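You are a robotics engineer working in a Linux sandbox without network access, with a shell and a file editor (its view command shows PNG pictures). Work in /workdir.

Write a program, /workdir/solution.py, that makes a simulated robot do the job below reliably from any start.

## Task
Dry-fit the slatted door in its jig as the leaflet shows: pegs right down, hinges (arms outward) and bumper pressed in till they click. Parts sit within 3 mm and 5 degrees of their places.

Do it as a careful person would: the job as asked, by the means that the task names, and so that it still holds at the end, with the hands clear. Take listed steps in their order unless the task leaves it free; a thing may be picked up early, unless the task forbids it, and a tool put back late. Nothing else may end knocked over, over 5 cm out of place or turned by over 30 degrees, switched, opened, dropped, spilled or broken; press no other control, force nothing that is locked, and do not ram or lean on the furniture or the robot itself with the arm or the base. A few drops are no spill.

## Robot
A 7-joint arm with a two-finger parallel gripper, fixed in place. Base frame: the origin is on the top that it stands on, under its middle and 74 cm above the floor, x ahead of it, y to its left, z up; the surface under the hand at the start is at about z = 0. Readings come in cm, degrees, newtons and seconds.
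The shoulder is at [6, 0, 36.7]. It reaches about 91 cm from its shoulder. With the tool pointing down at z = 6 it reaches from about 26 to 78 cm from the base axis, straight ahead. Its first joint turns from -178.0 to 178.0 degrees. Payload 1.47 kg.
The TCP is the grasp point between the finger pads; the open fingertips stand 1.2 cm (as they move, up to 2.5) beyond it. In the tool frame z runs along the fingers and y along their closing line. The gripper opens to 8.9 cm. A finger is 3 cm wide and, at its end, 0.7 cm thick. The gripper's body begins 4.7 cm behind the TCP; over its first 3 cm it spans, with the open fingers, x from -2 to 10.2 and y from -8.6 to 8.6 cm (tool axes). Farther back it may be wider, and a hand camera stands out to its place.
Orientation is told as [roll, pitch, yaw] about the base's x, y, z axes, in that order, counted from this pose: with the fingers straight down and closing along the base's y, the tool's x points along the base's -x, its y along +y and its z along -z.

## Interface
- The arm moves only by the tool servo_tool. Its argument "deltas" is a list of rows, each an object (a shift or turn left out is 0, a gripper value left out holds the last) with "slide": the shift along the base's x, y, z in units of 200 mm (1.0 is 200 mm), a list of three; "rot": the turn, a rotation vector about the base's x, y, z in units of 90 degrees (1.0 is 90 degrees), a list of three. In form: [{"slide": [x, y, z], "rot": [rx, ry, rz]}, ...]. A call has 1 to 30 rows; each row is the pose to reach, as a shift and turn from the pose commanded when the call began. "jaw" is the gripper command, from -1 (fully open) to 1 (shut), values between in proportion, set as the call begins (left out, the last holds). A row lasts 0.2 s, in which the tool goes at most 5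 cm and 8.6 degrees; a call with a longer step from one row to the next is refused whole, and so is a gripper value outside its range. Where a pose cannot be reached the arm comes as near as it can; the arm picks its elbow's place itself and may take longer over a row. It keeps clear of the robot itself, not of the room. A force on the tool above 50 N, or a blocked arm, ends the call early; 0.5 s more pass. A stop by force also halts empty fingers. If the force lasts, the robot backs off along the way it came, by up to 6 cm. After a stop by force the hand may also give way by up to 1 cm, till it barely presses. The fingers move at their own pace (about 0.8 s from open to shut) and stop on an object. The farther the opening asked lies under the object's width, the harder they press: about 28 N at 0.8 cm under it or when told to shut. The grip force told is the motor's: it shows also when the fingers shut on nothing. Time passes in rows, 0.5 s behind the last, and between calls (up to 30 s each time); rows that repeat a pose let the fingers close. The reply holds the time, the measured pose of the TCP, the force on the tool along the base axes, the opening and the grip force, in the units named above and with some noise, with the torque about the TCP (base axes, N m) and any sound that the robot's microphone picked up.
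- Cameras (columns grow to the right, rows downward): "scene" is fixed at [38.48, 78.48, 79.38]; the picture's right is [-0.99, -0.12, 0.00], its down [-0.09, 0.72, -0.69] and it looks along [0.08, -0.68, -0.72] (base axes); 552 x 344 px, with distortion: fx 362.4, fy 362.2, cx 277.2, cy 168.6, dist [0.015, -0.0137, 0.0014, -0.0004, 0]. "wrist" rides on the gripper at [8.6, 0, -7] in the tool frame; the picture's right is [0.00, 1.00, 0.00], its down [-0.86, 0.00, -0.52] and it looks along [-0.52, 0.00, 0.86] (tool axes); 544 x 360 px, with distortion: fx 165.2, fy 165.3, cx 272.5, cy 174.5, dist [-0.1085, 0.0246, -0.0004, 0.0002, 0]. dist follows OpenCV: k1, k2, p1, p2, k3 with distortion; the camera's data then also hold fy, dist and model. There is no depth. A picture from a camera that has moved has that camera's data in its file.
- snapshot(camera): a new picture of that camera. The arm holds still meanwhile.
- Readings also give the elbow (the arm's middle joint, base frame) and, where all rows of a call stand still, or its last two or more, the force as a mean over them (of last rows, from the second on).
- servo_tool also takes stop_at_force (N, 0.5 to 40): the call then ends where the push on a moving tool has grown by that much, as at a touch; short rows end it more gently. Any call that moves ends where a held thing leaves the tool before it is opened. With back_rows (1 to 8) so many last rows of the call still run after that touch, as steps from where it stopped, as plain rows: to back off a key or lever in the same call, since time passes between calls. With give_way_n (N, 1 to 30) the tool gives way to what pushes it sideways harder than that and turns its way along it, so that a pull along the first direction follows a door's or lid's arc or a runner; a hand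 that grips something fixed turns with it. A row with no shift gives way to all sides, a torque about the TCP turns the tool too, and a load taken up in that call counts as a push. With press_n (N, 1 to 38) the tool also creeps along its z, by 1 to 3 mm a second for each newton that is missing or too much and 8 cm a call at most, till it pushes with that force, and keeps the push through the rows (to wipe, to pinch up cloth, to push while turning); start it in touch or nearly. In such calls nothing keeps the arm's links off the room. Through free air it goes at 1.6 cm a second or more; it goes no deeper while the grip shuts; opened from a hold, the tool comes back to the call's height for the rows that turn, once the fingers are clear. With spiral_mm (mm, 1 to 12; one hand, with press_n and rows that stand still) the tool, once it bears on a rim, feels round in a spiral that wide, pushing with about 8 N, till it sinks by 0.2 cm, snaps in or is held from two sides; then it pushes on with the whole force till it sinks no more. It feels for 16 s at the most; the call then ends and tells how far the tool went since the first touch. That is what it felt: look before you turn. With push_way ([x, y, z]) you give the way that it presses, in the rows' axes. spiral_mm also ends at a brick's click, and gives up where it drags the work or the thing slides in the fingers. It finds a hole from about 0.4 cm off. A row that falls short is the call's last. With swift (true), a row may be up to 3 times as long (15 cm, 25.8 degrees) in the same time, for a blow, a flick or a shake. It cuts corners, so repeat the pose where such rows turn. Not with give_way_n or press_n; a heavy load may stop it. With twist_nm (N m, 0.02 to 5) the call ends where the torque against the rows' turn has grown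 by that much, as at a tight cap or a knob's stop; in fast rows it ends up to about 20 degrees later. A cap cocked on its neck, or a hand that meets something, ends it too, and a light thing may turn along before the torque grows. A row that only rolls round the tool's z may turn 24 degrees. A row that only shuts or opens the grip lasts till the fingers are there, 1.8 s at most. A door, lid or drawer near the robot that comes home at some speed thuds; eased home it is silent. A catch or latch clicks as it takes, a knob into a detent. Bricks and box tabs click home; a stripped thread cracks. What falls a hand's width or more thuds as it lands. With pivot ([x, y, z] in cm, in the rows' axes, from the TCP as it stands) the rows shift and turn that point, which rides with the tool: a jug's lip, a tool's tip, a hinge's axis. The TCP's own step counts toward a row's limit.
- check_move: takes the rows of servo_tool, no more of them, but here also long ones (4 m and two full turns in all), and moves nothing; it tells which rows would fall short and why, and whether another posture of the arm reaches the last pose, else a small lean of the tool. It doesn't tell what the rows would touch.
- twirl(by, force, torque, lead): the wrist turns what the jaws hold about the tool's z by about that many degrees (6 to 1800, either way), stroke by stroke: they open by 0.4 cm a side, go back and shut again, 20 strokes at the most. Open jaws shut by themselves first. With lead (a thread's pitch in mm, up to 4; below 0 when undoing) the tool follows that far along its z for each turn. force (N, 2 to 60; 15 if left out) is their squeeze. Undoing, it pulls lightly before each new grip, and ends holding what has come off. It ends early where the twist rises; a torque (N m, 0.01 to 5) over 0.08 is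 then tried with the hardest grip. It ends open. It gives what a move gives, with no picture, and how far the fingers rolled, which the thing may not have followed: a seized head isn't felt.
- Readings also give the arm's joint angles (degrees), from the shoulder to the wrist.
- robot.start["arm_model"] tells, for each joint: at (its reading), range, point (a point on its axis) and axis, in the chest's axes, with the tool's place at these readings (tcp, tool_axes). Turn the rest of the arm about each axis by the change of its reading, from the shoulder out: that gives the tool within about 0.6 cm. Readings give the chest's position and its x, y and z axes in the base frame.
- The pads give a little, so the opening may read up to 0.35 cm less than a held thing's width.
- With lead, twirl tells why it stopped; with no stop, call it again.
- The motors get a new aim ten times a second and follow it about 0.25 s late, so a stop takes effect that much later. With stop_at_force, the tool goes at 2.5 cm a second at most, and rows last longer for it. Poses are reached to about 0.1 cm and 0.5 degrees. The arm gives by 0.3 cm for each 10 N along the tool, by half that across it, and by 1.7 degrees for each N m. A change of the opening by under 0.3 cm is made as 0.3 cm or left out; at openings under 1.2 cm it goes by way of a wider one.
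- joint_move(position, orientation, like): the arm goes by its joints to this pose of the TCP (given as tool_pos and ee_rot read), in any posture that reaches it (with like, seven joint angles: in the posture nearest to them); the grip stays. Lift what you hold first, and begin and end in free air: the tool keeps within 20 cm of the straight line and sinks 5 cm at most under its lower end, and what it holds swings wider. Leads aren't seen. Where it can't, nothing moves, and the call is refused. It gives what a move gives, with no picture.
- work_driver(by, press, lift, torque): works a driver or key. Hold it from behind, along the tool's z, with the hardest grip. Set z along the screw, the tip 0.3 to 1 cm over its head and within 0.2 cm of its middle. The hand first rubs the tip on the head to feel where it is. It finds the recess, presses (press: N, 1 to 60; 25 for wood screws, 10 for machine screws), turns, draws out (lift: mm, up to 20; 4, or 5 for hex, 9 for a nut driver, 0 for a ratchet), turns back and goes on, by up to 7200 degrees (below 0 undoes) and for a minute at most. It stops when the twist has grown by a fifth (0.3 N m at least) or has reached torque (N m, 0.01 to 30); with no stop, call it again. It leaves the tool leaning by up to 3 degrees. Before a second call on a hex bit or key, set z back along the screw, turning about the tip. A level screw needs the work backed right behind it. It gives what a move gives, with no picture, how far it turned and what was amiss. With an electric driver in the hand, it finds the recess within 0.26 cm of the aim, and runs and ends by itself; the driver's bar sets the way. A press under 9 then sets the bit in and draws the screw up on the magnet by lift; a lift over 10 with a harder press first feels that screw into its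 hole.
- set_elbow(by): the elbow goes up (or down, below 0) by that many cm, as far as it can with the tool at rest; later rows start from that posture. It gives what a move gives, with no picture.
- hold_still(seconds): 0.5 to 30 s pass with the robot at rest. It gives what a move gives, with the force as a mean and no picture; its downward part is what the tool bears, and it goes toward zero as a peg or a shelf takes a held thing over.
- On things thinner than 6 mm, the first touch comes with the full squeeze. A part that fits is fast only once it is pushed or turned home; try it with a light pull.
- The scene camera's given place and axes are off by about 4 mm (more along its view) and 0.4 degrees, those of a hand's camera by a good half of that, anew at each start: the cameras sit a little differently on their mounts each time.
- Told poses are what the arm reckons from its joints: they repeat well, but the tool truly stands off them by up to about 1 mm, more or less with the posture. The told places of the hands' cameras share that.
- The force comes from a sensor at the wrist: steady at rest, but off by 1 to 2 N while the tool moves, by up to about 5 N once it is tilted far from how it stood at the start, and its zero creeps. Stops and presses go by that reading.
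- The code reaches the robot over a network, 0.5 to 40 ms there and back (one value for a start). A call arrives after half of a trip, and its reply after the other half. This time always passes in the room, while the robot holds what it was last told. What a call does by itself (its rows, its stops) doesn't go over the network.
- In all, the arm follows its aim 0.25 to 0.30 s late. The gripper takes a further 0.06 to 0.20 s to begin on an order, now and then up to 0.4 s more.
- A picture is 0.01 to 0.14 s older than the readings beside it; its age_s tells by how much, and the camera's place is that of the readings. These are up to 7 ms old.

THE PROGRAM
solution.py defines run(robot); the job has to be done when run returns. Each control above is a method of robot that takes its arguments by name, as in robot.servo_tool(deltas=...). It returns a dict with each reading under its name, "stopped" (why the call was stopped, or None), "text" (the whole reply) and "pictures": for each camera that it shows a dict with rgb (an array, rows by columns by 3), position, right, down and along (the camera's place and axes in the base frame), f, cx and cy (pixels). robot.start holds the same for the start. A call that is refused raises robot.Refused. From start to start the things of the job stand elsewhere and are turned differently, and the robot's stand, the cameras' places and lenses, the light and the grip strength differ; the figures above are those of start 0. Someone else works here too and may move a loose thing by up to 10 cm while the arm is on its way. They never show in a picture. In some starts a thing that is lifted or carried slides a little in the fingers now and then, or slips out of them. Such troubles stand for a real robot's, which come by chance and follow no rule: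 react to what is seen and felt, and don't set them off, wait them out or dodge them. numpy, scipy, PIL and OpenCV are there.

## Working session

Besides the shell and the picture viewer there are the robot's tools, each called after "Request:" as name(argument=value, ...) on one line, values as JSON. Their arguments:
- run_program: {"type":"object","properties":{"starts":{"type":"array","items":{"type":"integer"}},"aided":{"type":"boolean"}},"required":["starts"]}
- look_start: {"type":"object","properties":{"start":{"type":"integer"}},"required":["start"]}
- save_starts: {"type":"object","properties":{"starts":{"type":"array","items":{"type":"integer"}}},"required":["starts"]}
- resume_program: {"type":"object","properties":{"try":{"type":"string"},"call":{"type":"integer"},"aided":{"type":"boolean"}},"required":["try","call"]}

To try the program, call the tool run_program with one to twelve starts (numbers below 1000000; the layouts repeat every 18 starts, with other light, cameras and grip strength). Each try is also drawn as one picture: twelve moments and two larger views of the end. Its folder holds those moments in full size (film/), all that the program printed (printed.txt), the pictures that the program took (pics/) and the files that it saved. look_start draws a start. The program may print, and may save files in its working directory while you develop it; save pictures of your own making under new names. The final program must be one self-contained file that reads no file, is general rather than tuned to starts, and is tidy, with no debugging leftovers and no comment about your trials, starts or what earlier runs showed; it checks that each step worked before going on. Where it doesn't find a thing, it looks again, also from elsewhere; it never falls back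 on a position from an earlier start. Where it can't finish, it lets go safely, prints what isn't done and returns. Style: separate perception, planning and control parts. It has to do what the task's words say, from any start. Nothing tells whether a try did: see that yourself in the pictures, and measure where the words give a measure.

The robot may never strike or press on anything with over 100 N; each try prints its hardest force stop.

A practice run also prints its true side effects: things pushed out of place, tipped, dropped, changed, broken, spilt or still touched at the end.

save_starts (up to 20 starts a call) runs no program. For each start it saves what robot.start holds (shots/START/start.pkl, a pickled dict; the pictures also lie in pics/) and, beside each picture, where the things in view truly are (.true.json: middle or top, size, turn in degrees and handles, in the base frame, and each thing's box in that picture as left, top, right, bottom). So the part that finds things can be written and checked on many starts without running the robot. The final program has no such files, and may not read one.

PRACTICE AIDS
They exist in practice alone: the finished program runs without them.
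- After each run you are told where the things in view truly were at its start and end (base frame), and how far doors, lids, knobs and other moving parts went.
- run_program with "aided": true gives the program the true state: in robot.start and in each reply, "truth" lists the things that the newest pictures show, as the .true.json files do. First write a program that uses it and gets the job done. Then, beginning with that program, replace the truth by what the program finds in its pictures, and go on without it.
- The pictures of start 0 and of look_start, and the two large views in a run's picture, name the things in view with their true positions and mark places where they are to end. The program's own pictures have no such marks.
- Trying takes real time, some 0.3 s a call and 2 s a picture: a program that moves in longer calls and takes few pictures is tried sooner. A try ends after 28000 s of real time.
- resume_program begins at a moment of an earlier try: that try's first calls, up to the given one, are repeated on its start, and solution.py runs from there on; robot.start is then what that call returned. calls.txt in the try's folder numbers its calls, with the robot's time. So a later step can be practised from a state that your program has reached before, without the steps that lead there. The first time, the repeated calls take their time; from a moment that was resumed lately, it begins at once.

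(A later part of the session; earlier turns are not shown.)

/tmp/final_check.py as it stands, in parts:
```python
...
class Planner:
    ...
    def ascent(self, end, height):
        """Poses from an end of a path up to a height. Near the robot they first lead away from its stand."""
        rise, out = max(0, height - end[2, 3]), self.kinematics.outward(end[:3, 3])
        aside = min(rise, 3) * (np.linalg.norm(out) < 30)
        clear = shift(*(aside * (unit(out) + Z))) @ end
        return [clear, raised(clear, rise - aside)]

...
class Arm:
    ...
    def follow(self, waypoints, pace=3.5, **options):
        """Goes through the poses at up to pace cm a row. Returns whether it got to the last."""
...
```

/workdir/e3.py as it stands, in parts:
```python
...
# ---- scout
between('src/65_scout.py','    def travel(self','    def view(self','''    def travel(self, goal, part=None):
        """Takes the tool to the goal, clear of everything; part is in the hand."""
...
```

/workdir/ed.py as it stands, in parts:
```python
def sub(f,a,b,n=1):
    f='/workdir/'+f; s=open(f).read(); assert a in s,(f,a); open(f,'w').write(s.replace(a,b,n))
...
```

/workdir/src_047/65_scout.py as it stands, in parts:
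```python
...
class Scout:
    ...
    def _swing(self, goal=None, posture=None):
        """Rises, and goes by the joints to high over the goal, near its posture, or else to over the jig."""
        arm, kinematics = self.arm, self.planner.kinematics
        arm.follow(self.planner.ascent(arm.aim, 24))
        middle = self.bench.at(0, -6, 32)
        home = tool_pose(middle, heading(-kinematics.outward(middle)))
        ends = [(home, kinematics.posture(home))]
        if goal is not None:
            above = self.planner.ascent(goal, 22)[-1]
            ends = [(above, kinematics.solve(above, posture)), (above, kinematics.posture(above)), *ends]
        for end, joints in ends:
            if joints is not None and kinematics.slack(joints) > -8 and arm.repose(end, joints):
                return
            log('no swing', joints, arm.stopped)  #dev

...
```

```bash
cd /workdir && python3 - <<'E'
from ed import *
sub('src/65_scout.py','''        arm, kinematics = self.arm, self.planner.kinematics
        arm.follow(self.planner.ascent(arm.aim, 24))
''','''        arm, kinematics, grip = self.arm, self.planner.kinematics, self.arm.opening
        arm.follow(self.planner.ascent(arm.aim, 24))
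        if arm.opening < grip - 0.6:
            return
''')
E
python3 fin.py /tmp/final_check.py && python3 mk.py 'MAXSET=30'
```

```text
undefined set() 2512 lines
```

Request:
run_program(starts=[208,212,213,215,216,217,220,222,224])

```text
start 208: the program ran to its end; ended at 1141 s after 625 calls; force stops 0; side effects: none; picture: runs/048_start208/film.png
truly, at the start (base frame, cm): door jig middle [48.8, 7.8, 1.4], turned 135.0 degrees; hinge stile middle [68.9, -11.6, 2.1], turned 135.0 degrees; bumper stile middle [63.2, -6.0, 2.1], turned 135.0 degrees; half-lap rail middle [73.0, -18.5, 2.1], turned -135.0 degrees; half-lap rail middle [82.1, -22.4, 2.1], turned -143.0 degrees; walnut slat middle [29.6, 16.8, 1.8], turned -135.0 degrees; walnut slat middle [26.0, 20.4, 1.8], turned -135.0 degrees; walnut slat middle [22.5, 23.9, 1.8], turned -135.0 degrees; walnut slat middle [19.0, 27.4, 1.8], turned -135.0 degrees; walnut slat middle [15.4, 31.0, 1.8], turned -135.0 degrees; corner peg middle [37.8, 25.1, 3.0], turned 135.0 degrees; corner peg middle [35.0, 27.9, 3.0], turned 135.0 degrees; corner peg middle [32.2, 30.8, 3.0], turned 135.0 degrees; corner peg middle [29.4, 33.6, 3.0], turned 135.0 degrees; press-in hinge middle [46.5, 34.9, 2.0], turned 68.0 degrees; press-in hinge middle [34.5, 38.3, 4.5], turned 135.0 degrees
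truly, at the end (base frame, cm): door jig middle [48.8, 7.8, 1.4], turned 135.0 degrees; hinge stile middle [55.5, 1.0, 3.0], turned 135.0 degrees; bumper stile middle [42.0, 14.5, 3.0], turned 135.0 degrees; half-lap rail middle [39.0, -1.9, 3.0], turned 135.0 degrees; half-lap rail middle [58.5, 17.5, 3.0], turned 135.0 degrees; walnut slat middle [54.7, 13.7, 3.3], turned -45.0 degrees; walnut slat middle [51.7, 10.7, 3.3], turned 135.0 degrees; walnut slat middle [48.7, 7.8, 3.3], turned -45.0 degrees; walnut slat middle [45.8, 4.8, 3.3], turned 135.0 degrees; walnut slat middle [42.8, 1.9, 3.3], turned 135.0 degrees; corner peg middle [32.3, 4.8, 3.9], turned 135.0 degrees; corner peg middle [65.2, 10.8, 3.9], turned 145.0 degrees; corner peg middle [51.8, 24.2, 3.9], turned 137.0 degrees; press-in hinge middle [61.4, 6.2, 5.9], turned 136.0 degrees; press-in hinge middle [50.3, -4.9, 5.9], turned 136.0 degrees; push-in bumper middle [41.6, 14.9, 4.0], turned 114.0 degrees
Done: the door is dry-fitted.
calls 625 real 2433 cpu 93 setbacks 1

start 212: the program ran to its end; ended at 936 s after 547 calls; force stops 0; side effects: none; picture: runs/048_start212/film.png
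truly, at the start (base frame, cm): door jig middle [55.9, 7.8, 1.4], turned 135.0 degrees; hinge stile middle [75.9, -12.7, 2.1], turned 133.0 degrees; bumper stile middle [70.4, -6.9, 2.1], turned 133.0 degrees; half-lap rail middle [79.8, -19.7, 2.1], turned -137.0 degrees; half-lap rail middle [84.9, -25.2, 2.1], turned -137.0 degrees; walnut slat middle [36.6, 16.8, 1.8], turned -135.0 degrees; walnut slat middle [33.1, 20.4, 1.8], turned -135.0 degrees; walnut slat middle [29.6, 23.9, 1.8], turned -135.0 degrees; walnut slat middle [26.0, 27.4, 1.8], turned -135.0 degrees; walnut slat middle [22.5, 31.0, 1.8], turned -135.0 degrees; corner peg middle [44.9, 25.1, 3.0], turned 135.0 degrees; corner peg middle [42.1, 27.9, 3.0], turned 135.0 degrees; corner peg middle [39.3, 30.8, 3.0], turned 135.0 degrees; corner peg middle [36.4, 33.6, 3.0], turned 135.0 degrees; press-in hinge middle [47.9, 32.0, 4.5], turned 135.0 degrees; press-in hinge middle [41.6, 38.3, 4.5], turned 135.0 degrees
truly, at the end (base frame, cm): door jig middle [55.9, 7.8, 1.4], turned 135.0 degrees; hinge stile middle [62.6, 1.0, 3.0], turned 135.0 degrees; bumper stile middle [49.1, 14.5, 3.0], turned 135.0 degrees; half-lap rail middle [46.1, -2.0, 3.0], turned 135.0 degrees; half-lap rail middle [65.6, 17.5, 3.0], turned 135.0 degrees; walnut slat middle [61.8, 13.6, 3.3], turned 135.0 degrees; walnut slat middle [58.7, 10.7, 3.3], turned -45.0 degrees; walnut slat middle [55.8, 7.8, 3.3], turned -45.0 degrees; walnut slat middle [52.9, 4.8, 3.3], turned -45.0 degrees; walnut slat middle [50.0, 1.8, 3.3], turned -45.0 degrees; corner peg middle [72.3, 10.8, 3.9], turned 135.0 degrees; corner peg middle [58.9, 24.2, 3.9], turned 139.0 degrees; press-in hinge middle [57.4, -4.9, 5.9],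 turned 135.0 degrees; press-in hinge middle [68.4, 6.2, 5.9], turned 135.0 degrees; push-in bumper middle [48.7, 14.9, 4.0], turned 135.0 degrees; slat parts board middle [34.6, 29.0, 1.3], turned 135.0 degrees
Done: the door is dry-fitted.
calls 547 real 1932 cpu 50 setbacks 0

start 213: the program ran to its end; ended at 1113 s after 624 calls; force stops 0; side effects: none; picture: runs/048_start213/film.png
truly, at the start (base frame, cm): door jig middle [48.8, 7.8, 1.4], turned 135.0 degrees; hinge stile middle [69.2, -12.9, 2.1], turned 137.0 degrees; bumper stile middle [63.4, -7.5, 2.1], turned 137.0 degrees; half-lap rail middle [73.6, -19.7, 2.1], turned -133.0 degrees; half-lap rail middle [79.1, -24.8, 2.1], turned -133.0 degrees; walnut slat middle [29.6, 16.8, 1.8], turned -135.0 degrees; walnut slat middle [26.0, 20.4, 1.8], turned -135.0 degrees; walnut slat middle [22.5, 23.9, 1.8], turned -135.0 degrees; walnut slat middle [19.0, 27.4, 1.8], turned -135.0 degrees; walnut slat middle [15.4, 31.0, 1.8], turned -135.0 degrees; corner peg middle [37.8, 25.1, 3.0], turned 135.0 degrees; corner peg middle [35.0, 27.9, 3.0], turned 135.0 degrees; corner peg middle [32.2, 30.8, 3.0], turned 135.0 degrees; corner peg middle [29.4, 33.6, 3.0], turned 135.0 degrees; press-in hinge middle [46.5, 35.3, 1.6], turned 132.0 degrees; press-in hinge middle [38.7, 42.9, 2.0], turned 67.0 degrees
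truly, at the end (base frame, cm): door jig middle [48.8, 7.8, 1.4], turned 135.0 degrees; hinge stile middle [55.5, 1.0, 3.0], turned 135.0 degrees; bumper stile middle [42.1, 14.5, 3.0], turned 135.0 degrees; half-lap rail middle [39.0, -1.9, 3.0], turned -45.0 degrees; half-lap rail middle [58.5, 17.5, 3.0], turned 135.0 degrees; walnut slat middle [54.7, 13.7, 3.3], turned 135.0 degrees; walnut slat middle [51.8, 10.7, 3.3], turned -45.0 degrees; walnut slat middle [48.8, 7.7, 3.3], turned -45.0 degrees; walnut slat middle [45.8, 4.9, 3.3], turned 135.0 degrees; walnut slat middle [43.0, 1.9, 3.3], turned -45.0 degrees; corner peg middle [45.8, -8.7, 3.9], turned 129.0 degrees; corner peg middle [32.3, 4.8, 3.9], turned 135.0 degrees; corner peg middle [65.2, 10.8, 3.9], turned 135.0 degrees; corner peg middle [51.8, 24.3, 3.9], turned 135.0 degrees; press-in hinge middle [50.3, -4.8, 5.9], turned 136.0 degrees; press-in hinge middle [61.4, 6.2, 5.9], turned 136.0 degrees
Done: the door is dry-fitted.
calls 624 real 2197 cpu 110 setbacks 0

start 215: the program ran to its end; ended at 977 s after 582 calls; force stops 0; side effects: none; picture: runs/048_start215/film.png
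truly, at the start (base frame, cm): door jig middle [52.3, 11.3, 1.4], turned 135.0 degrees; hinge stile middle [72.4, -8.1, 2.1], turned 135.0 degrees; bumper stile middle [66.8, -2.4, 2.1], turned 135.0 degrees; half-lap rail middle [76.5, -15.0, 2.1], turned -135.0 degrees; half-lap rail middle [81.8, -20.3, 2.1], turned -135.0 degrees; walnut slat middle [33.4, 20.7, 1.8], turned -135.0 degrees; walnut slat middle [29.8, 24.2, 1.8], turned -135.0 degrees; walnut slat middle [26.3, 27.7, 1.8], turned -135.0 degrees; walnut slat middle [22.7, 31.3, 1.8], turned -135.0 degrees; walnut slat middle [19.2, 34.8, 1.8], turned -135.0 degrees; corner peg middle [41.6, 29.0, 3.0], turned 135.0 degrees; corner peg middle [38.8, 31.8, 3.0], turned 135.0 degrees; corner peg middle [36.0, 34.6, 3.0], turned 135.0 degrees; corner peg middle [33.1, 37.4, 3.0], turned 135.0 degrees; press-in hinge middle [44.7, 35.8, 4.5], turned 135.0 degrees; press-in hinge middle [40.4, 48.9, 2.0], turned 75.0 degrees
truly, at the end (base frame, cm): door jig middle [52.3, 11.3, 1.4], turned 135.0 degrees; hinge stile middle [59.0, 4.6, 3.0], turned 135.0 degrees; bumper stile middle [45.6, 18.0, 3.0], turned 135.0 degrees; half-lap rail middle [42.6, 1.5, 3.0], turned 135.0 degrees; half-lap rail middle [62.0, 21.0, 3.0], turned 135.0 degrees; walnut slat middle [58.2, 17.2, 3.3], turned -45.0 degrees; walnut slat middle [55.3, 14.2, 3.3], turned -45.0 degrees; walnut slat middle [52.3, 11.3, 3.3], turned -45.0 degrees; walnut slat middle [49.4, 8.3, 3.3], turned -45.0 degrees; walnut slat middle [46.5, 5.4, 3.3], turned -45.0 degrees; corner peg middle [35.9, 8.3, 3.9], turned 135.0 degrees; corner peg middle [68.8, 14.3, 3.9], turned 135.0 degrees; corner peg middle [55.3, 27.8, 3.9], turned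 135.0 degrees; press-in hinge middle [53.9, -1.3, 5.9], turned 136.0 degrees; press-in hinge middle [64.9, 9.7, 5.9], turned 135.0 degrees; push-in bumper middle [45.1, 18.4, 4.0], turned 135.0 degrees
Done: the door is dry-fitted.
calls 582 real 1987 cpu 86 setbacks 0

start 216: the program ran to its end; ended at 871 s after 522 calls; force stops 0; side effects: none; picture: runs/048_start216/film.png
truly, at the start (base frame, cm): door jig middle [48.8, 7.8, 1.4], turned 135.0 degrees; hinge stile middle [68.9, -11.6, 2.1], turned 135.0 degrees; bumper stile middle [63.2, -6.0, 2.1], turned 135.0 degrees; half-lap rail middle [73.0, -18.5, 2.1], turned -135.0 degrees; half-lap rail middle [78.3, -23.8, 2.1], turned -135.0 degrees; walnut slat middle [29.6, 16.8, 1.8], turned -135.0 degrees; walnut slat middle [26.0, 20.4, 1.8], turned -135.0 degrees; walnut slat middle [22.5, 23.9, 1.8], turned -135.0 degrees; walnut slat middle [19.0, 27.4, 1.8], turned -135.0 degrees; walnut slat middle [15.4, 31.0, 1.8], turned -135.0 degrees; corner peg middle [37.8, 25.1, 3.0], turned 135.0 degrees; corner peg middle [35.0, 27.9, 3.0], turned 135.0 degrees; corner peg middle [32.2, 30.8, 3.0], turned 135.0 degrees; corner peg middle [29.4, 33.6, 3.0], turned 135.0 degrees; press-in hinge middle [40.9, 32.0, 4.5], turned 135.0 degrees; press-in hinge middle [34.5, 38.3, 4.5], turned 135.0 degrees
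truly, at the end (base frame, cm): door jig middle [48.8, 7.8, 1.4], turned 135.0 degrees; hinge stile middle [55.5, 1.1, 3.0], turned 135.0 degrees; bumper stile middle [42.1, 14.6, 3.0], turned 135.0 degrees; half-lap rail middle [39.0, -1.9, 3.0], turned 135.0 degrees; half-lap rail middle [58.5, 17.5, 3.0], turned -45.0 degrees; walnut slat middle [54.7, 13.8, 3.3], turned -45.0 degrees; walnut slat middle [51.7, 10.8, 3.3], turned -45.0 degrees; walnut slat middle [48.8, 7.8, 3.3], turned -45.0 degrees; walnut slat middle [45.9, 4.9, 3.3], turned -45.0 degrees; walnut slat middle [42.9, 1.9, 3.3], turned -45.0 degrees; corner peg middle [45.7, -8.6, 3.9], turned 135.0 degrees; corner peg middle [32.3, 4.8, 3.9], turned 136.0 degrees; corner peg middle [65.2, 10.8, 3.9], turned 135.0 degrees; corner peg middle [51.8, 24.2, 3.9], turned 136.0 degrees; press-in hinge middle [50.3, -4.8, 5.9], turned 136.0 degrees; press-in hinge middle [61.3, 6.2, 5.9], turned 135.0 degrees
Done: the door is dry-fitted.
calls 522 real 1858 cpu 49 setbacks 0

start 217: the program ran to its end; ended at 955 s after 549 calls; force stops 0; side effects: none; picture: runs/048_start217/film.png
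truly, at the start (base frame, cm): door jig middle [52.3, 4.2, 1.4], turned 135.0 degrees; hinge stile middle [72.4, -16.1, 2.1], turned 135.0 degrees; bumper stile middle [66.7, -10.4, 2.1], turned 135.0 degrees; half-lap rail middle [76.4, -23.0, 2.1], turned -135.0 degrees; half-lap rail middle [83.9, -29.0, 2.1], turned 39.0 degrees; walnut slat middle [34.3, 14.0, 1.8], turned -132.0 degrees; walnut slat middle [30.5, 17.3, 1.8], turned -132.0 degrees; walnut slat middle [26.8, 20.6, 1.8], turned -132.0 degrees; walnut slat middle [23.0, 23.9, 1.8], turned -132.0 degrees; walnut slat middle [19.3, 27.2, 1.8], turned -132.0 degrees; corner peg middle [42.0, 22.7, 3.0], turned 138.0 degrees; corner peg middle [39.0, 25.4, 3.0], turned 138.0 degrees; corner peg middle [36.0, 28.0, 3.0], turned 138.0 degrees; corner peg middle [33.0, 30.7, 3.0], turned 138.0 degrees; press-in hinge middle [44.6, 29.7, 4.5], turned 138.0 degrees; press-in hinge middle [37.9, 35.7, 4.5], turned 138.0 degrees
truly, at the end (base frame, cm): door jig middle [52.3, 4.2, 1.4], turned 135.0 degrees; hinge stile middle [59.1, -2.5, 3.0], turned 135.0 degrees; bumper stile middle [45.6, 11.0, 3.0], turned 135.0 degrees; half-lap rail middle [42.6, -5.5, 3.0], turned 135.0 degrees; half-lap rail middle [62.1, 13.9, 3.0], turned -45.0 degrees; walnut slat middle [58.3, 10.1, 3.3], turned -45.0 degrees; walnut slat middle [55.4, 7.2, 3.3], turned -45.0 degrees; walnut slat middle [52.3, 4.3, 3.3], turned -45.0 degrees; walnut slat middle [49.3, 1.4, 3.3], turned -45.0 degrees; walnut slat middle [46.5, -1.6, 3.3], turned -45.0 degrees; corner peg middle [49.3, -12.2, 3.9], turned 140.0 degrees; corner peg middle [35.9, 1.2, 3.9], turned 150.0 degrees; corner peg middle [68.8, 7.2, 3.9], turned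 145.0 degrees; corner peg middle [55.3, 20.7, 3.9], turned 145.0 degrees; press-in hinge middle [53.9, -8.3, 5.9], turned 136.0 degrees; press-in hinge middle [65.0, 2.7, 5.9], turned 135.0 degrees
Done: the door is dry-fitted.
calls 549 real 1912 cpu 57 setbacks 0

start 220: the program ran to its end; ended at 1159 s after 654 calls; force stops 0; side effects: none; picture: runs/048_start220/film.png
truly, at the start (base frame, cm): door jig middle [52.3, 11.3, 1.4], turned 135.0 degrees; hinge stile middle [72.4, -8.1, 2.1], turned 135.0 degrees; bumper stile middle [66.8, -2.4, 2.1], turned 135.0 degrees; half-lap rail middle [76.5, -15.0, 2.1], turned -135.0 degrees; half-lap rail middle [81.8, -20.3, 2.1], turned -135.0 degrees; walnut slat middle [34.8, 20.2, 1.8], turned -147.0 degrees; walnut slat middle [29.6, 23.9, 1.8], turned -135.0 degrees; walnut slat middle [26.0, 27.4, 1.8], turned -135.0 degrees; walnut slat middle [22.5, 31.0, 1.8], turned -135.0 degrees; walnut slat middle [19.0, 34.5, 1.8], turned -135.0 degrees; corner peg middle [41.4, 28.6, 3.0], turned 135.0 degrees; corner peg middle [38.5, 31.5, 3.0], turned 135.0 degrees; corner peg middle [35.7, 34.3, 3.0], turned 135.0 degrees; corner peg middle [32.9, 37.1, 3.0], turned 135.0 degrees; press-in hinge middle [51.6, 37.9, 2.1], turned 18.0 degrees; press-in hinge middle [38.1, 41.9, 4.5], turned 135.0 degrees
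truly, at the end (base frame, cm): door jig middle [52.3, 11.3, 1.4], turned 135.0 degrees; hinge stile middle [59.0, 4.6, 3.0], turned 135.0 degrees; bumper stile middle [45.6, 18.0, 3.0], turned 135.0 degrees; half-lap rail middle [42.6, 1.6, 3.0], turned 135.0 degrees; half-lap rail middle [62.1, 21.0, 3.0], turned 135.0 degrees; walnut slat middle [58.3, 17.2, 3.3], turned 135.0 degrees; walnut slat middle [55.2, 14.3, 3.3], turned 135.0 degrees; walnut slat middle [52.4, 11.3, 3.3], turned 135.0 degrees; walnut slat middle [49.4, 8.3, 3.3], turned 135.0 degrees; walnut slat middle [46.4, 5.4, 3.3], turned -45.0 degrees; corner peg middle [49.3, -5.1, 3.9], turned 135.0 degrees; corner peg middle [68.8, 14.3, 3.9], turned 135.0 degrees; corner peg middle [55.3, 27.7, 3.9], turned 133.0 degrees; press-in hinge middle [64.9, 9.7, 5.9], turned 135.0 degrees; press-in hinge middle [53.9, -1.3, 5.9], turned 135.0 degrees; push-in bumper middle [45.1, 18.4, 4.0], turned -106.0 degrees
Done: the door is dry-fitted.
calls 654 real 2272 cpu 159 setbacks 0

start 222: the program ran to its end; ended at 825 s after 517 calls; force stops 0; side effects: none; picture: runs/048_start222/film.png
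truly, at the start (base frame, cm): door jig middle [55.9, 7.8, 1.4], turned 135.0 degrees; hinge stile middle [75.9, -11.6, 2.1], turned 135.0 degrees; bumper stile middle [70.3, -6.0, 2.1], turned 135.0 degrees; half-lap rail middle [80.0, -18.5, 2.1], turned -135.0 degrees; half-lap rail middle [85.3, -23.8, 2.1], turned -135.0 degrees; walnut slat middle [36.6, 16.8, 1.8], turned -135.0 degrees; walnut slat middle [33.1, 20.4, 1.8], turned -135.0 degrees; walnut slat middle [29.6, 23.9, 1.8], turned -135.0 degrees; walnut slat middle [26.0, 27.4, 1.8], turned -135.0 degrees; walnut slat middle [22.5, 31.0, 1.8], turned -135.0 degrees; corner peg middle [44.9, 25.1, 3.0], turned 135.0 degrees; corner peg middle [42.1, 27.9, 3.0], turned 135.0 degrees; corner peg middle [39.3, 30.8, 3.0], turned 135.0 degrees; corner peg middle [36.4, 33.6, 3.0], turned 135.0 degrees; press-in hinge middle [47.9, 32.0, 4.5], turned 135.0 degrees; press-in hinge middle [41.6, 38.3, 4.5], turned 135.0 degrees
truly, at the end (base frame, cm): door jig middle [55.9, 7.8, 1.4], turned 135.0 degrees; hinge stile middle [62.6, 1.1, 3.0], turned 135.0 degrees; bumper stile middle [49.1, 14.5, 3.0], turned 135.0 degrees; half-lap rail middle [46.1, -2.0, 3.0], turned 135.0 degrees; half-lap rail middle [65.6, 17.5, 3.0], turned 135.0 degrees; walnut slat middle [61.7, 13.7, 3.3], turned -45.0 degrees; walnut slat middle [58.8, 10.7, 3.3], turned -45.0 degrees; walnut slat middle [55.9, 7.8, 3.3], turned -45.0 degrees; walnut slat middle [52.8, 4.8, 3.3], turned -45.0 degrees; walnut slat middle [50.0, 1.8, 3.3], turned -45.0 degrees; corner peg middle [52.9, -8.7, 3.9], turned 135.0 degrees; corner peg middle [39.4, 4.8, 3.9], turned 134.0 degrees; corner peg middle [72.3, 10.7, 3.9], turned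 135.0 degrees; corner peg middle [58.9, 24.2, 3.9], turned 137.0 degrees; press-in hinge middle [57.4, -4.8, 5.9], turned 135.0 degrees; press-in hinge middle [68.5, 6.2, 5.9], turned 135.0 degrees
Done: the door is dry-fitted.
calls 517 real 1819 cpu 45 setbacks 0

start 224: the program ran to its end; ended at 980 s after 570 calls; force stops 0; side effects: none; picture: runs/048_start224/film.png
truly, at the start (base frame, cm): door jig middle [52.3, 4.2, 1.4], turned 135.0 degrees; hinge stile middle [71.7, -16.5, 2.1], turned 136.0 degrees; bumper stile middle [65.9, -10.9, 2.1], turned 136.0 degrees; half-lap rail middle [78.7, -19.8, 2.1], turned -132.0 degrees; half-lap rail middle [81.2, -28.7, 2.1], turned -134.0 degrees; walnut slat middle [33.1, 13.3, 1.8], turned -135.0 degrees; walnut slat middle [29.6, 16.8, 1.8], turned -135.0 degrees; walnut slat middle [26.0, 20.4, 1.8], turned -135.0 degrees; walnut slat middle [22.5, 23.9, 1.8], turned -135.0 degrees; walnut slat middle [19.0, 27.4, 1.8], turned -135.0 degrees; corner peg middle [35.7, 27.2, 3.0], turned 135.0 degrees; corner peg middle [32.9, 30.1, 3.0], turned 135.0 degrees; press-in hinge middle [44.4, 28.4, 4.5], turned 135.0 degrees; press-in hinge middle [38.0, 34.8, 4.5], turned 135.0 degrees; push-in bumper middle [32.9, 40.0, 2.6], turned 135.0 degrees; slat parts board middle [31.1, 25.5, 1.3], turned 135.0 degrees
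truly, at the end (base frame, cm): door jig middle [52.3, 4.2, 1.4], turned 135.0 degrees; hinge stile middle [59.0, -2.5, 3.0], turned 135.0 degrees; bumper stile middle [45.6, 11.0, 3.0], turned 135.0 degrees; half-lap rail middle [42.6, -5.6, 3.0], turned 135.0 degrees; half-lap rail middle [62.1, 13.9, 3.0], turned 135.0 degrees; walnut slat middle [58.2, 10.1, 3.3], turned -45.0 degrees; walnut slat middle [55.2, 7.2, 3.3], turned -45.0 degrees; walnut slat middle [52.4, 4.2, 3.3], turned -45.0 degrees; walnut slat middle [49.4, 1.2, 3.3], turned -45.0 degrees; walnut slat middle [46.4, -1.6, 3.3], turned -45.0 degrees; corner peg middle [35.9, 1.2, 3.9], turned 147.0 degrees; corner peg middle [68.7, 7.2, 3.9], turned 135.0 degrees; corner peg middle [55.3, 20.6, 3.9], turned 135.0 degrees; press-in hinge middle [53.8, -8.4, 5.9], turned 136.0 degrees; press-in hinge middle [64.9, 2.6, 5.9], turned 135.0 degrees; push-in bumper middle [45.2, 11.4, 4.0], turned 135.0 degrees
Done: the door is dry-fitted.
calls 570 real 2077 cpu 54 setbacks 0
```

```bash
cd /workdir && cp -r src src_048 && python3 fin.py && grep -n -i -E "\blog\(|snap\(|#dev|print\(|open\(|SKIP|trial run|start [0-9]|earlier run|truth" solution.py; sed -n '140,277p' src/20_view.py; cat src/40_kin.py
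```

```text
undefined set() 2512 lines
642:    return np.log((rgb[..., ::2] + 4) / (rgb[..., 1:2] + 4))
688:            looks = np.c_[np.log(rgb.mean(1) + 8), 3 * tint(rgb)]
909:    def is_open(self):
2501:            print("Done: the door is dry-fitted.")
2504:            print(f"Stopped, since {trouble}. Not done: {undone or 'the last check'}.")


def crowded(pixels, normals, span=3.5):
    """Marks edge points that have another edge running alongside, too close to tell apart."""
    marks = np.zeros(len(pixels), bool)
    i, j = cKDTree(pixels).query_pairs(span + 1, output_type="ndarray").T
    across = np.abs(((pixels[i] - pixels[j]) * normals[i]).sum(1))
    close = (np.abs((normals[i] * normals[j]).sum(1)) > 0.97) & (across > 0.6) & (across < span)
    marks[i[close]] = marks[j[close]] = True
    return marks


def measure_edges(view, body, others, reach):
    """Pairs the body's edges with the picture's: points in the body's frame, normals, targets, weights."""
    points, pixels, normals, telling = view.outline(body, others)
    if len(points) < 3:
        return None
    offsets, weights = view.nearest_edges(pixels, normals, reach)
    weights = weights * np.where(crowded(pixels, normals), 0.15, 1.0) * (telling > 0)
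    return apply(inverse(body.pose), points), normals, (pixels * normals).sum(1) + offsets, weights


def edge_errors(view, body, pairs, pivot=None):
    """The pairs' errors in pixels, with their derivatives by the body's and by the camera's steps."""
    points, normals, targets, _ = pairs
    points = apply(body.pose, points)
    local = apply(inverse(view.pose), points)
    at = (view.pixels_of_local(local + 1e-3 * np.r_[np.zeros((1, 3)), np.eye(3)][:, None]) * normals).sum(-1)
    slope = (at[1:] - at[0]).T / 1e-3
    world = slope @ view.pose[:3, :3].T
    levers = points - (body.place if pivot is None else pivot)
    return targets - at[0], np.c_[world, np.cross(levers, world)], -np.c_[slope, np.cross(local, slope)]


def spread(across, up, tilt, spin):
    """The stiffness of a belief in a pose, from its deviations in cm and degrees."""
    return np.diag(1 / np.array([across, across, up, *np.radians([tilt, tilt, spin])]) ** 2)


def least_squares(terms, scale, stiffness, offset):
    """One robust step. terms are (errors, derivatives, weights); offset is the way gone from the belief."""
    normal, pull = stiffness.copy(), -stiffness @ offset
    for errors, rows, weights in terms:
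        weights = weights / (1 + (errors / scale) ** 2) ** 2 * min(1.0, 1 / scale) * 0.5
        normal += rows.T @ (rows * weights[:, None])
        pull += rows.T @ (errors * weights)
    return np.linalg.solve(normal, pull)


def carry(bodies, pose):
    """Takes the first body to the pose, and the others along with it."""
    motion = pose @ inverse(bodies[0].pose)
    for rider in bodies[1:]:
        rider.pose = motion @ rider.pose
    bodies[0].pose = pose


def fit(body, views, belief, reaches=(6, 3, 2), others=(), riders=()):
    """Moves the body, with what rides on it, till the edges lie on those of the views."""
    start, bodies = body.pose, [body, *riders]
    for reach in reaches:
        found = [(view, each, measure_edges(view, each, others, reach)) for view in views for each in bodies]
        for scale in (0.6 * reach, 0.4 * reach, 0.3 * reach):
            terms = [(*edge_errors(view, each, pairs, body.place)[:2], pairs[3])
                     for view, each, pairs in found if pairs]
            carry(bodies, moved(body.pose, least_squares(terms, scale, belief, difference(body.pose, start))))


def register(view, landmarks, others):
    """Sets the view's drift so that it shows the landmarks where they are known to be."""
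    reckoned, offset = view.told @ view.mount.pose, np.zeros(6)
    for reach in (3, 2):
        found = [(body, measure_edges(view, body, others, reach)) for body in landmarks]
        for scale in (0.5 * reach, 0.3 * reach):
            terms = [(*edge_errors(view, body, pairs)[::2], pairs[3]) for body, pairs in found if pairs]
            offset += least_squares(terms, scale, spread(0.03, 0.03, 0.04, 0.04), offset)
            view.drift = reckoned @ twist(offset) @ inverse(reckoned)


def calibrate(mount, bodies, sightings, scales):
    """Moves the mount, and bodies that stand on the table, to agree with the sightings: (view, body, pairs)."""
    starts = [frame(body.pose[:3, 0], Z, body.place * (1, 1, 0)) for body in bodies] + [np.eye(4)]
    stiffness = block_diag(*[spread(2, 0.04, 0.12, 3)] * len(bodies), spread(0.3, 0.3, 0.3, 0.3))
    for scale in scales:
        terms = []
        for view, body, pairs in sightings:
            if pairs:
                errors, by_body, by_mount = edge_errors(view, body, pairs)
                rows = np.zeros((len(errors), len(starts), 6))
                rows[:, bodies.index(body)], rows[:, -1] = by_body, by_mount
                terms.append((errors, rows.reshape(len(errors), -1), pairs[3]))
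        offset = np.concatenate([difference(each.pose, start) for each, start in zip([*bodies, mount], starts)])
        *steps, mount_step = least_squares(terms, scale, stiffness, offset).reshape(-1, 6)
        for body, step in zip(bodies, steps):
            body.pose = moved(body.pose, step)
        mount.pose = mount.pose @ twist(mount_step)


def lengthwise(headings, weights):
    """Marks the edges that run about the commonest way."""
    commonest = np.degrees(np.angle(np.sum(weights * np.exp(2j * np.radians(headings))))) / 2
    return np.abs(wrap(2 * (headings - commonest))) < 60


def balanced(along, across):
    """One score from those of a shape's lengthwise and other edges: mere parallel lines get little."""
    return along ** 0.6 * across ** 0.4


def support(body, views, others=(), masks=None):
    """The share of the body's edges that the views bear out. Outside the masks an edge proves little."""
    totals, counts = np.zeros(2), np.ones(2)
    for k, view in enumerate(views):
        _, pixels, normals, telling = view.outline(body, others)
        if len(pixels) >= 3:
            borne = view.bears_out(pixels, normals)
            if masks:
                columns, rows = np.round(pixels).astype(int).T
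                borne = np.where(masks[k][rows, columns], borne, 0.5 * borne)
            along = lengthwise(heading(normals.T), telling)
            groups = np.array([along, ~along]) * telling
            totals, counts = totals + groups @ borne, counts + groups.sum(1)
    return balanced(*(totals / counts))


def shows_through(body, views, behind, others):
    """Of the edges of the things behind that the body would hide, the share that the views show all the same."""
    shown = [np.zeros(5)]
    for view in views:
        own = view.outline(body)[1]
        for each in behind if len(own) else ():
            points, pixels, normals, telling = view.outline(each, others)
            hidden = body.hides(points, view.eye) & (telling > 0) & (cKDTree(own).query(pixels)[0] > 4)
            if hidden.sum() > 2:
                shown.append(view.bears_out(pixels[hidden], normals[hidden]))
    return np.concatenate(shown).mean()


# ======================================================================================
# Planning: what the arm can reach, and with how much room
# ======================================================================================

FINGERS_DOWN = turn(Y, 180)


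def tool_pose(place, facing, pitch=0.0):
    """The tool at a place, its camera looking toward a heading, its fingers swung that way by pitch."""
    return shift(*place) @ turn(Z, facing) @ turn(Y, -pitch) @ FINGERS_DOWN


def backed(tool, distance):
    return tool @ shift(z=-distance)


class Kinematics:
    """The arm's joints, from the model that the robot gives at the start."""

    def __init__(self, start):
        model = start["arm_model"]
        chest = frame(start["chest axes"][0], start["chest axes"][2], start["chest position"])
        self.zero, self.limits = np.array(model["at"]), np.array(model["range"])
        self.points = apply(chest, model["point"])
        self.axes = unit(np.array(model["axis"]) @ chest[:3, :3].T)
        self.tool = chest @ frame(model["tool_axes"][0], model["tool_axes"][2], model["tcp"])
        self.shoulder = self.points[1]

    def outward(self, point):
        """The level way from the shoulder to a point."""
        return (point - self.shoulder) * (1, 1, 0)

    def chain(self, joints):
        """The tool's pose, and each joint's place and axis."""
        rotation, offset = np.eye(3), np.zeros(3)
        points, axes = np.zeros((7, 3)), np.zeros((7, 3))
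        for k, angle in enumerate(np.radians(joints - self.zero)):
            points[k], axes[k] = rotation @ self.points[k] + offset, rotation @ self.axes[k]
            rotation = rotation @ cv2.Rodrigues(self.axes[k] * angle)[0]
            offset = points[k] - rotation @ self.points[k]
        pose = shift(*offset)
        pose[:3, :3] = rotation
        return pose @ self.tool, points, axes

    def solve(self, pose, seed):
        """The joints near the seed that reach the pose with the elbow's swing held, or None."""
        joints = np.array(seed, float)
        for _ in range(60):
            tool, points, axes = self.chain(joints)
            error = np.r_[pose[:3, 3] - tool[:3, 3], 20 * cv2.Rodrigues(pose[:3, :3] @ tool[:3, :3].T)[0].ravel()]
            if np.abs(error).max() < 0.02:
                return joints
            rates = np.r_[np.cross(axes, tool[:3, 3] - points).T, 20 * axes.T]
            rates[:, 2] = 0
            step = np.degrees(rates.T @ np.linalg.solve(rates @ rates.T + 0.3 * np.eye(6), error))
            joints += step / max(1, np.abs(step).max() / 20)
            joints[3] = max(joints[3], 24)
        return None

    def slack(self, joints):
        """By how many degrees the joints stay inside their ranges."""
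        margins = np.minimum(joints - self.limits[:, 0], self.limits[:, 1] - joints)
        return min((margins - (0, 0, 0, 0, 10, 0, 10)).min() - 2, joints[3] - 32)

    def _to_wrist(self, pose):
        return pose[:3, 3] - 24.7 * pose[:3, 2] - self.shoulder

    def spans(self, pose):
        """Whether the arm is long enough for the pose."""
        return np.linalg.norm(self._to_wrist(pose)) < 72.6

    def posture(self, pose):
        """The joints that reach the pose with the elbow up and the wrist twisted least, or None."""
        if not self.spans(pose):
            return None
        bearing = heading(self._to_wrist(pose))
        spin = wrap(bearing - heading(pose[:3, 1]) - 90)
        for wrist in (0, 70, -70):
            joints = self.solve(pose, (bearing, 25, 0, 115, wrist, 40, spin - wrist))
            if joints is not None:
                joints[4:] = wrap(joints[4:])
                if self.slack(joints) > 0 and abs(joints[4]) < 135:
                    return joints
        return None

    def route(self, joints, start, goal, goal_joints):
        """Tool poses along the straight line from start to goal, turning as the joints best allow."""
        count = int(max(np.abs(goal_joints - joints).max() / 5, gap(start, goal)[0] / 2.5, 1))
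        shares = np.arange(1, count + 1) / count
        rough = [self.chain(joints + share * (goal_joints - joints))[0] for share in np.r_[0, shares]]
        swept = sum(np.degrees(difference(b, a)[5]) for a, b in zip(rough, rough[1:]))
        whole = goal[:3, :3] @ start[:3, :3].T
        spin = np.degrees(np.arctan2(whole[1, 0] - whole[0, 1], whole[0, 0] + whole[1, 1]))
        spin += 360 * np.round((swept - spin) / 360)
        rest = difference(turn(Z, -spin) @ goal, start)[3:]
        nearest = min(26, *(np.linalg.norm(self.outward(end[:3, 3])) for end in (start, goal)))
        poses = []
        for share in shares:
            pose = turn(Z, share * spin) @ twist(np.r_[0, 0, 0, share * rest]) @ start
            pose[:3, 3] = start[:3, 3] + share * (goal[:3, 3] - start[:3, 3])
            out = self.outward(pose[:3, 3])
            pose[:3, 3] += unit(out) * max(0, nearest - np.linalg.norm(out))
            poses.append(pose)
        return poses
```

```bash
cd /workdir && cp solution.py final_049.py && md5sum solution.py
```

```text
9c71307071e86ab618cc8d291c1d7307  solution.py
```

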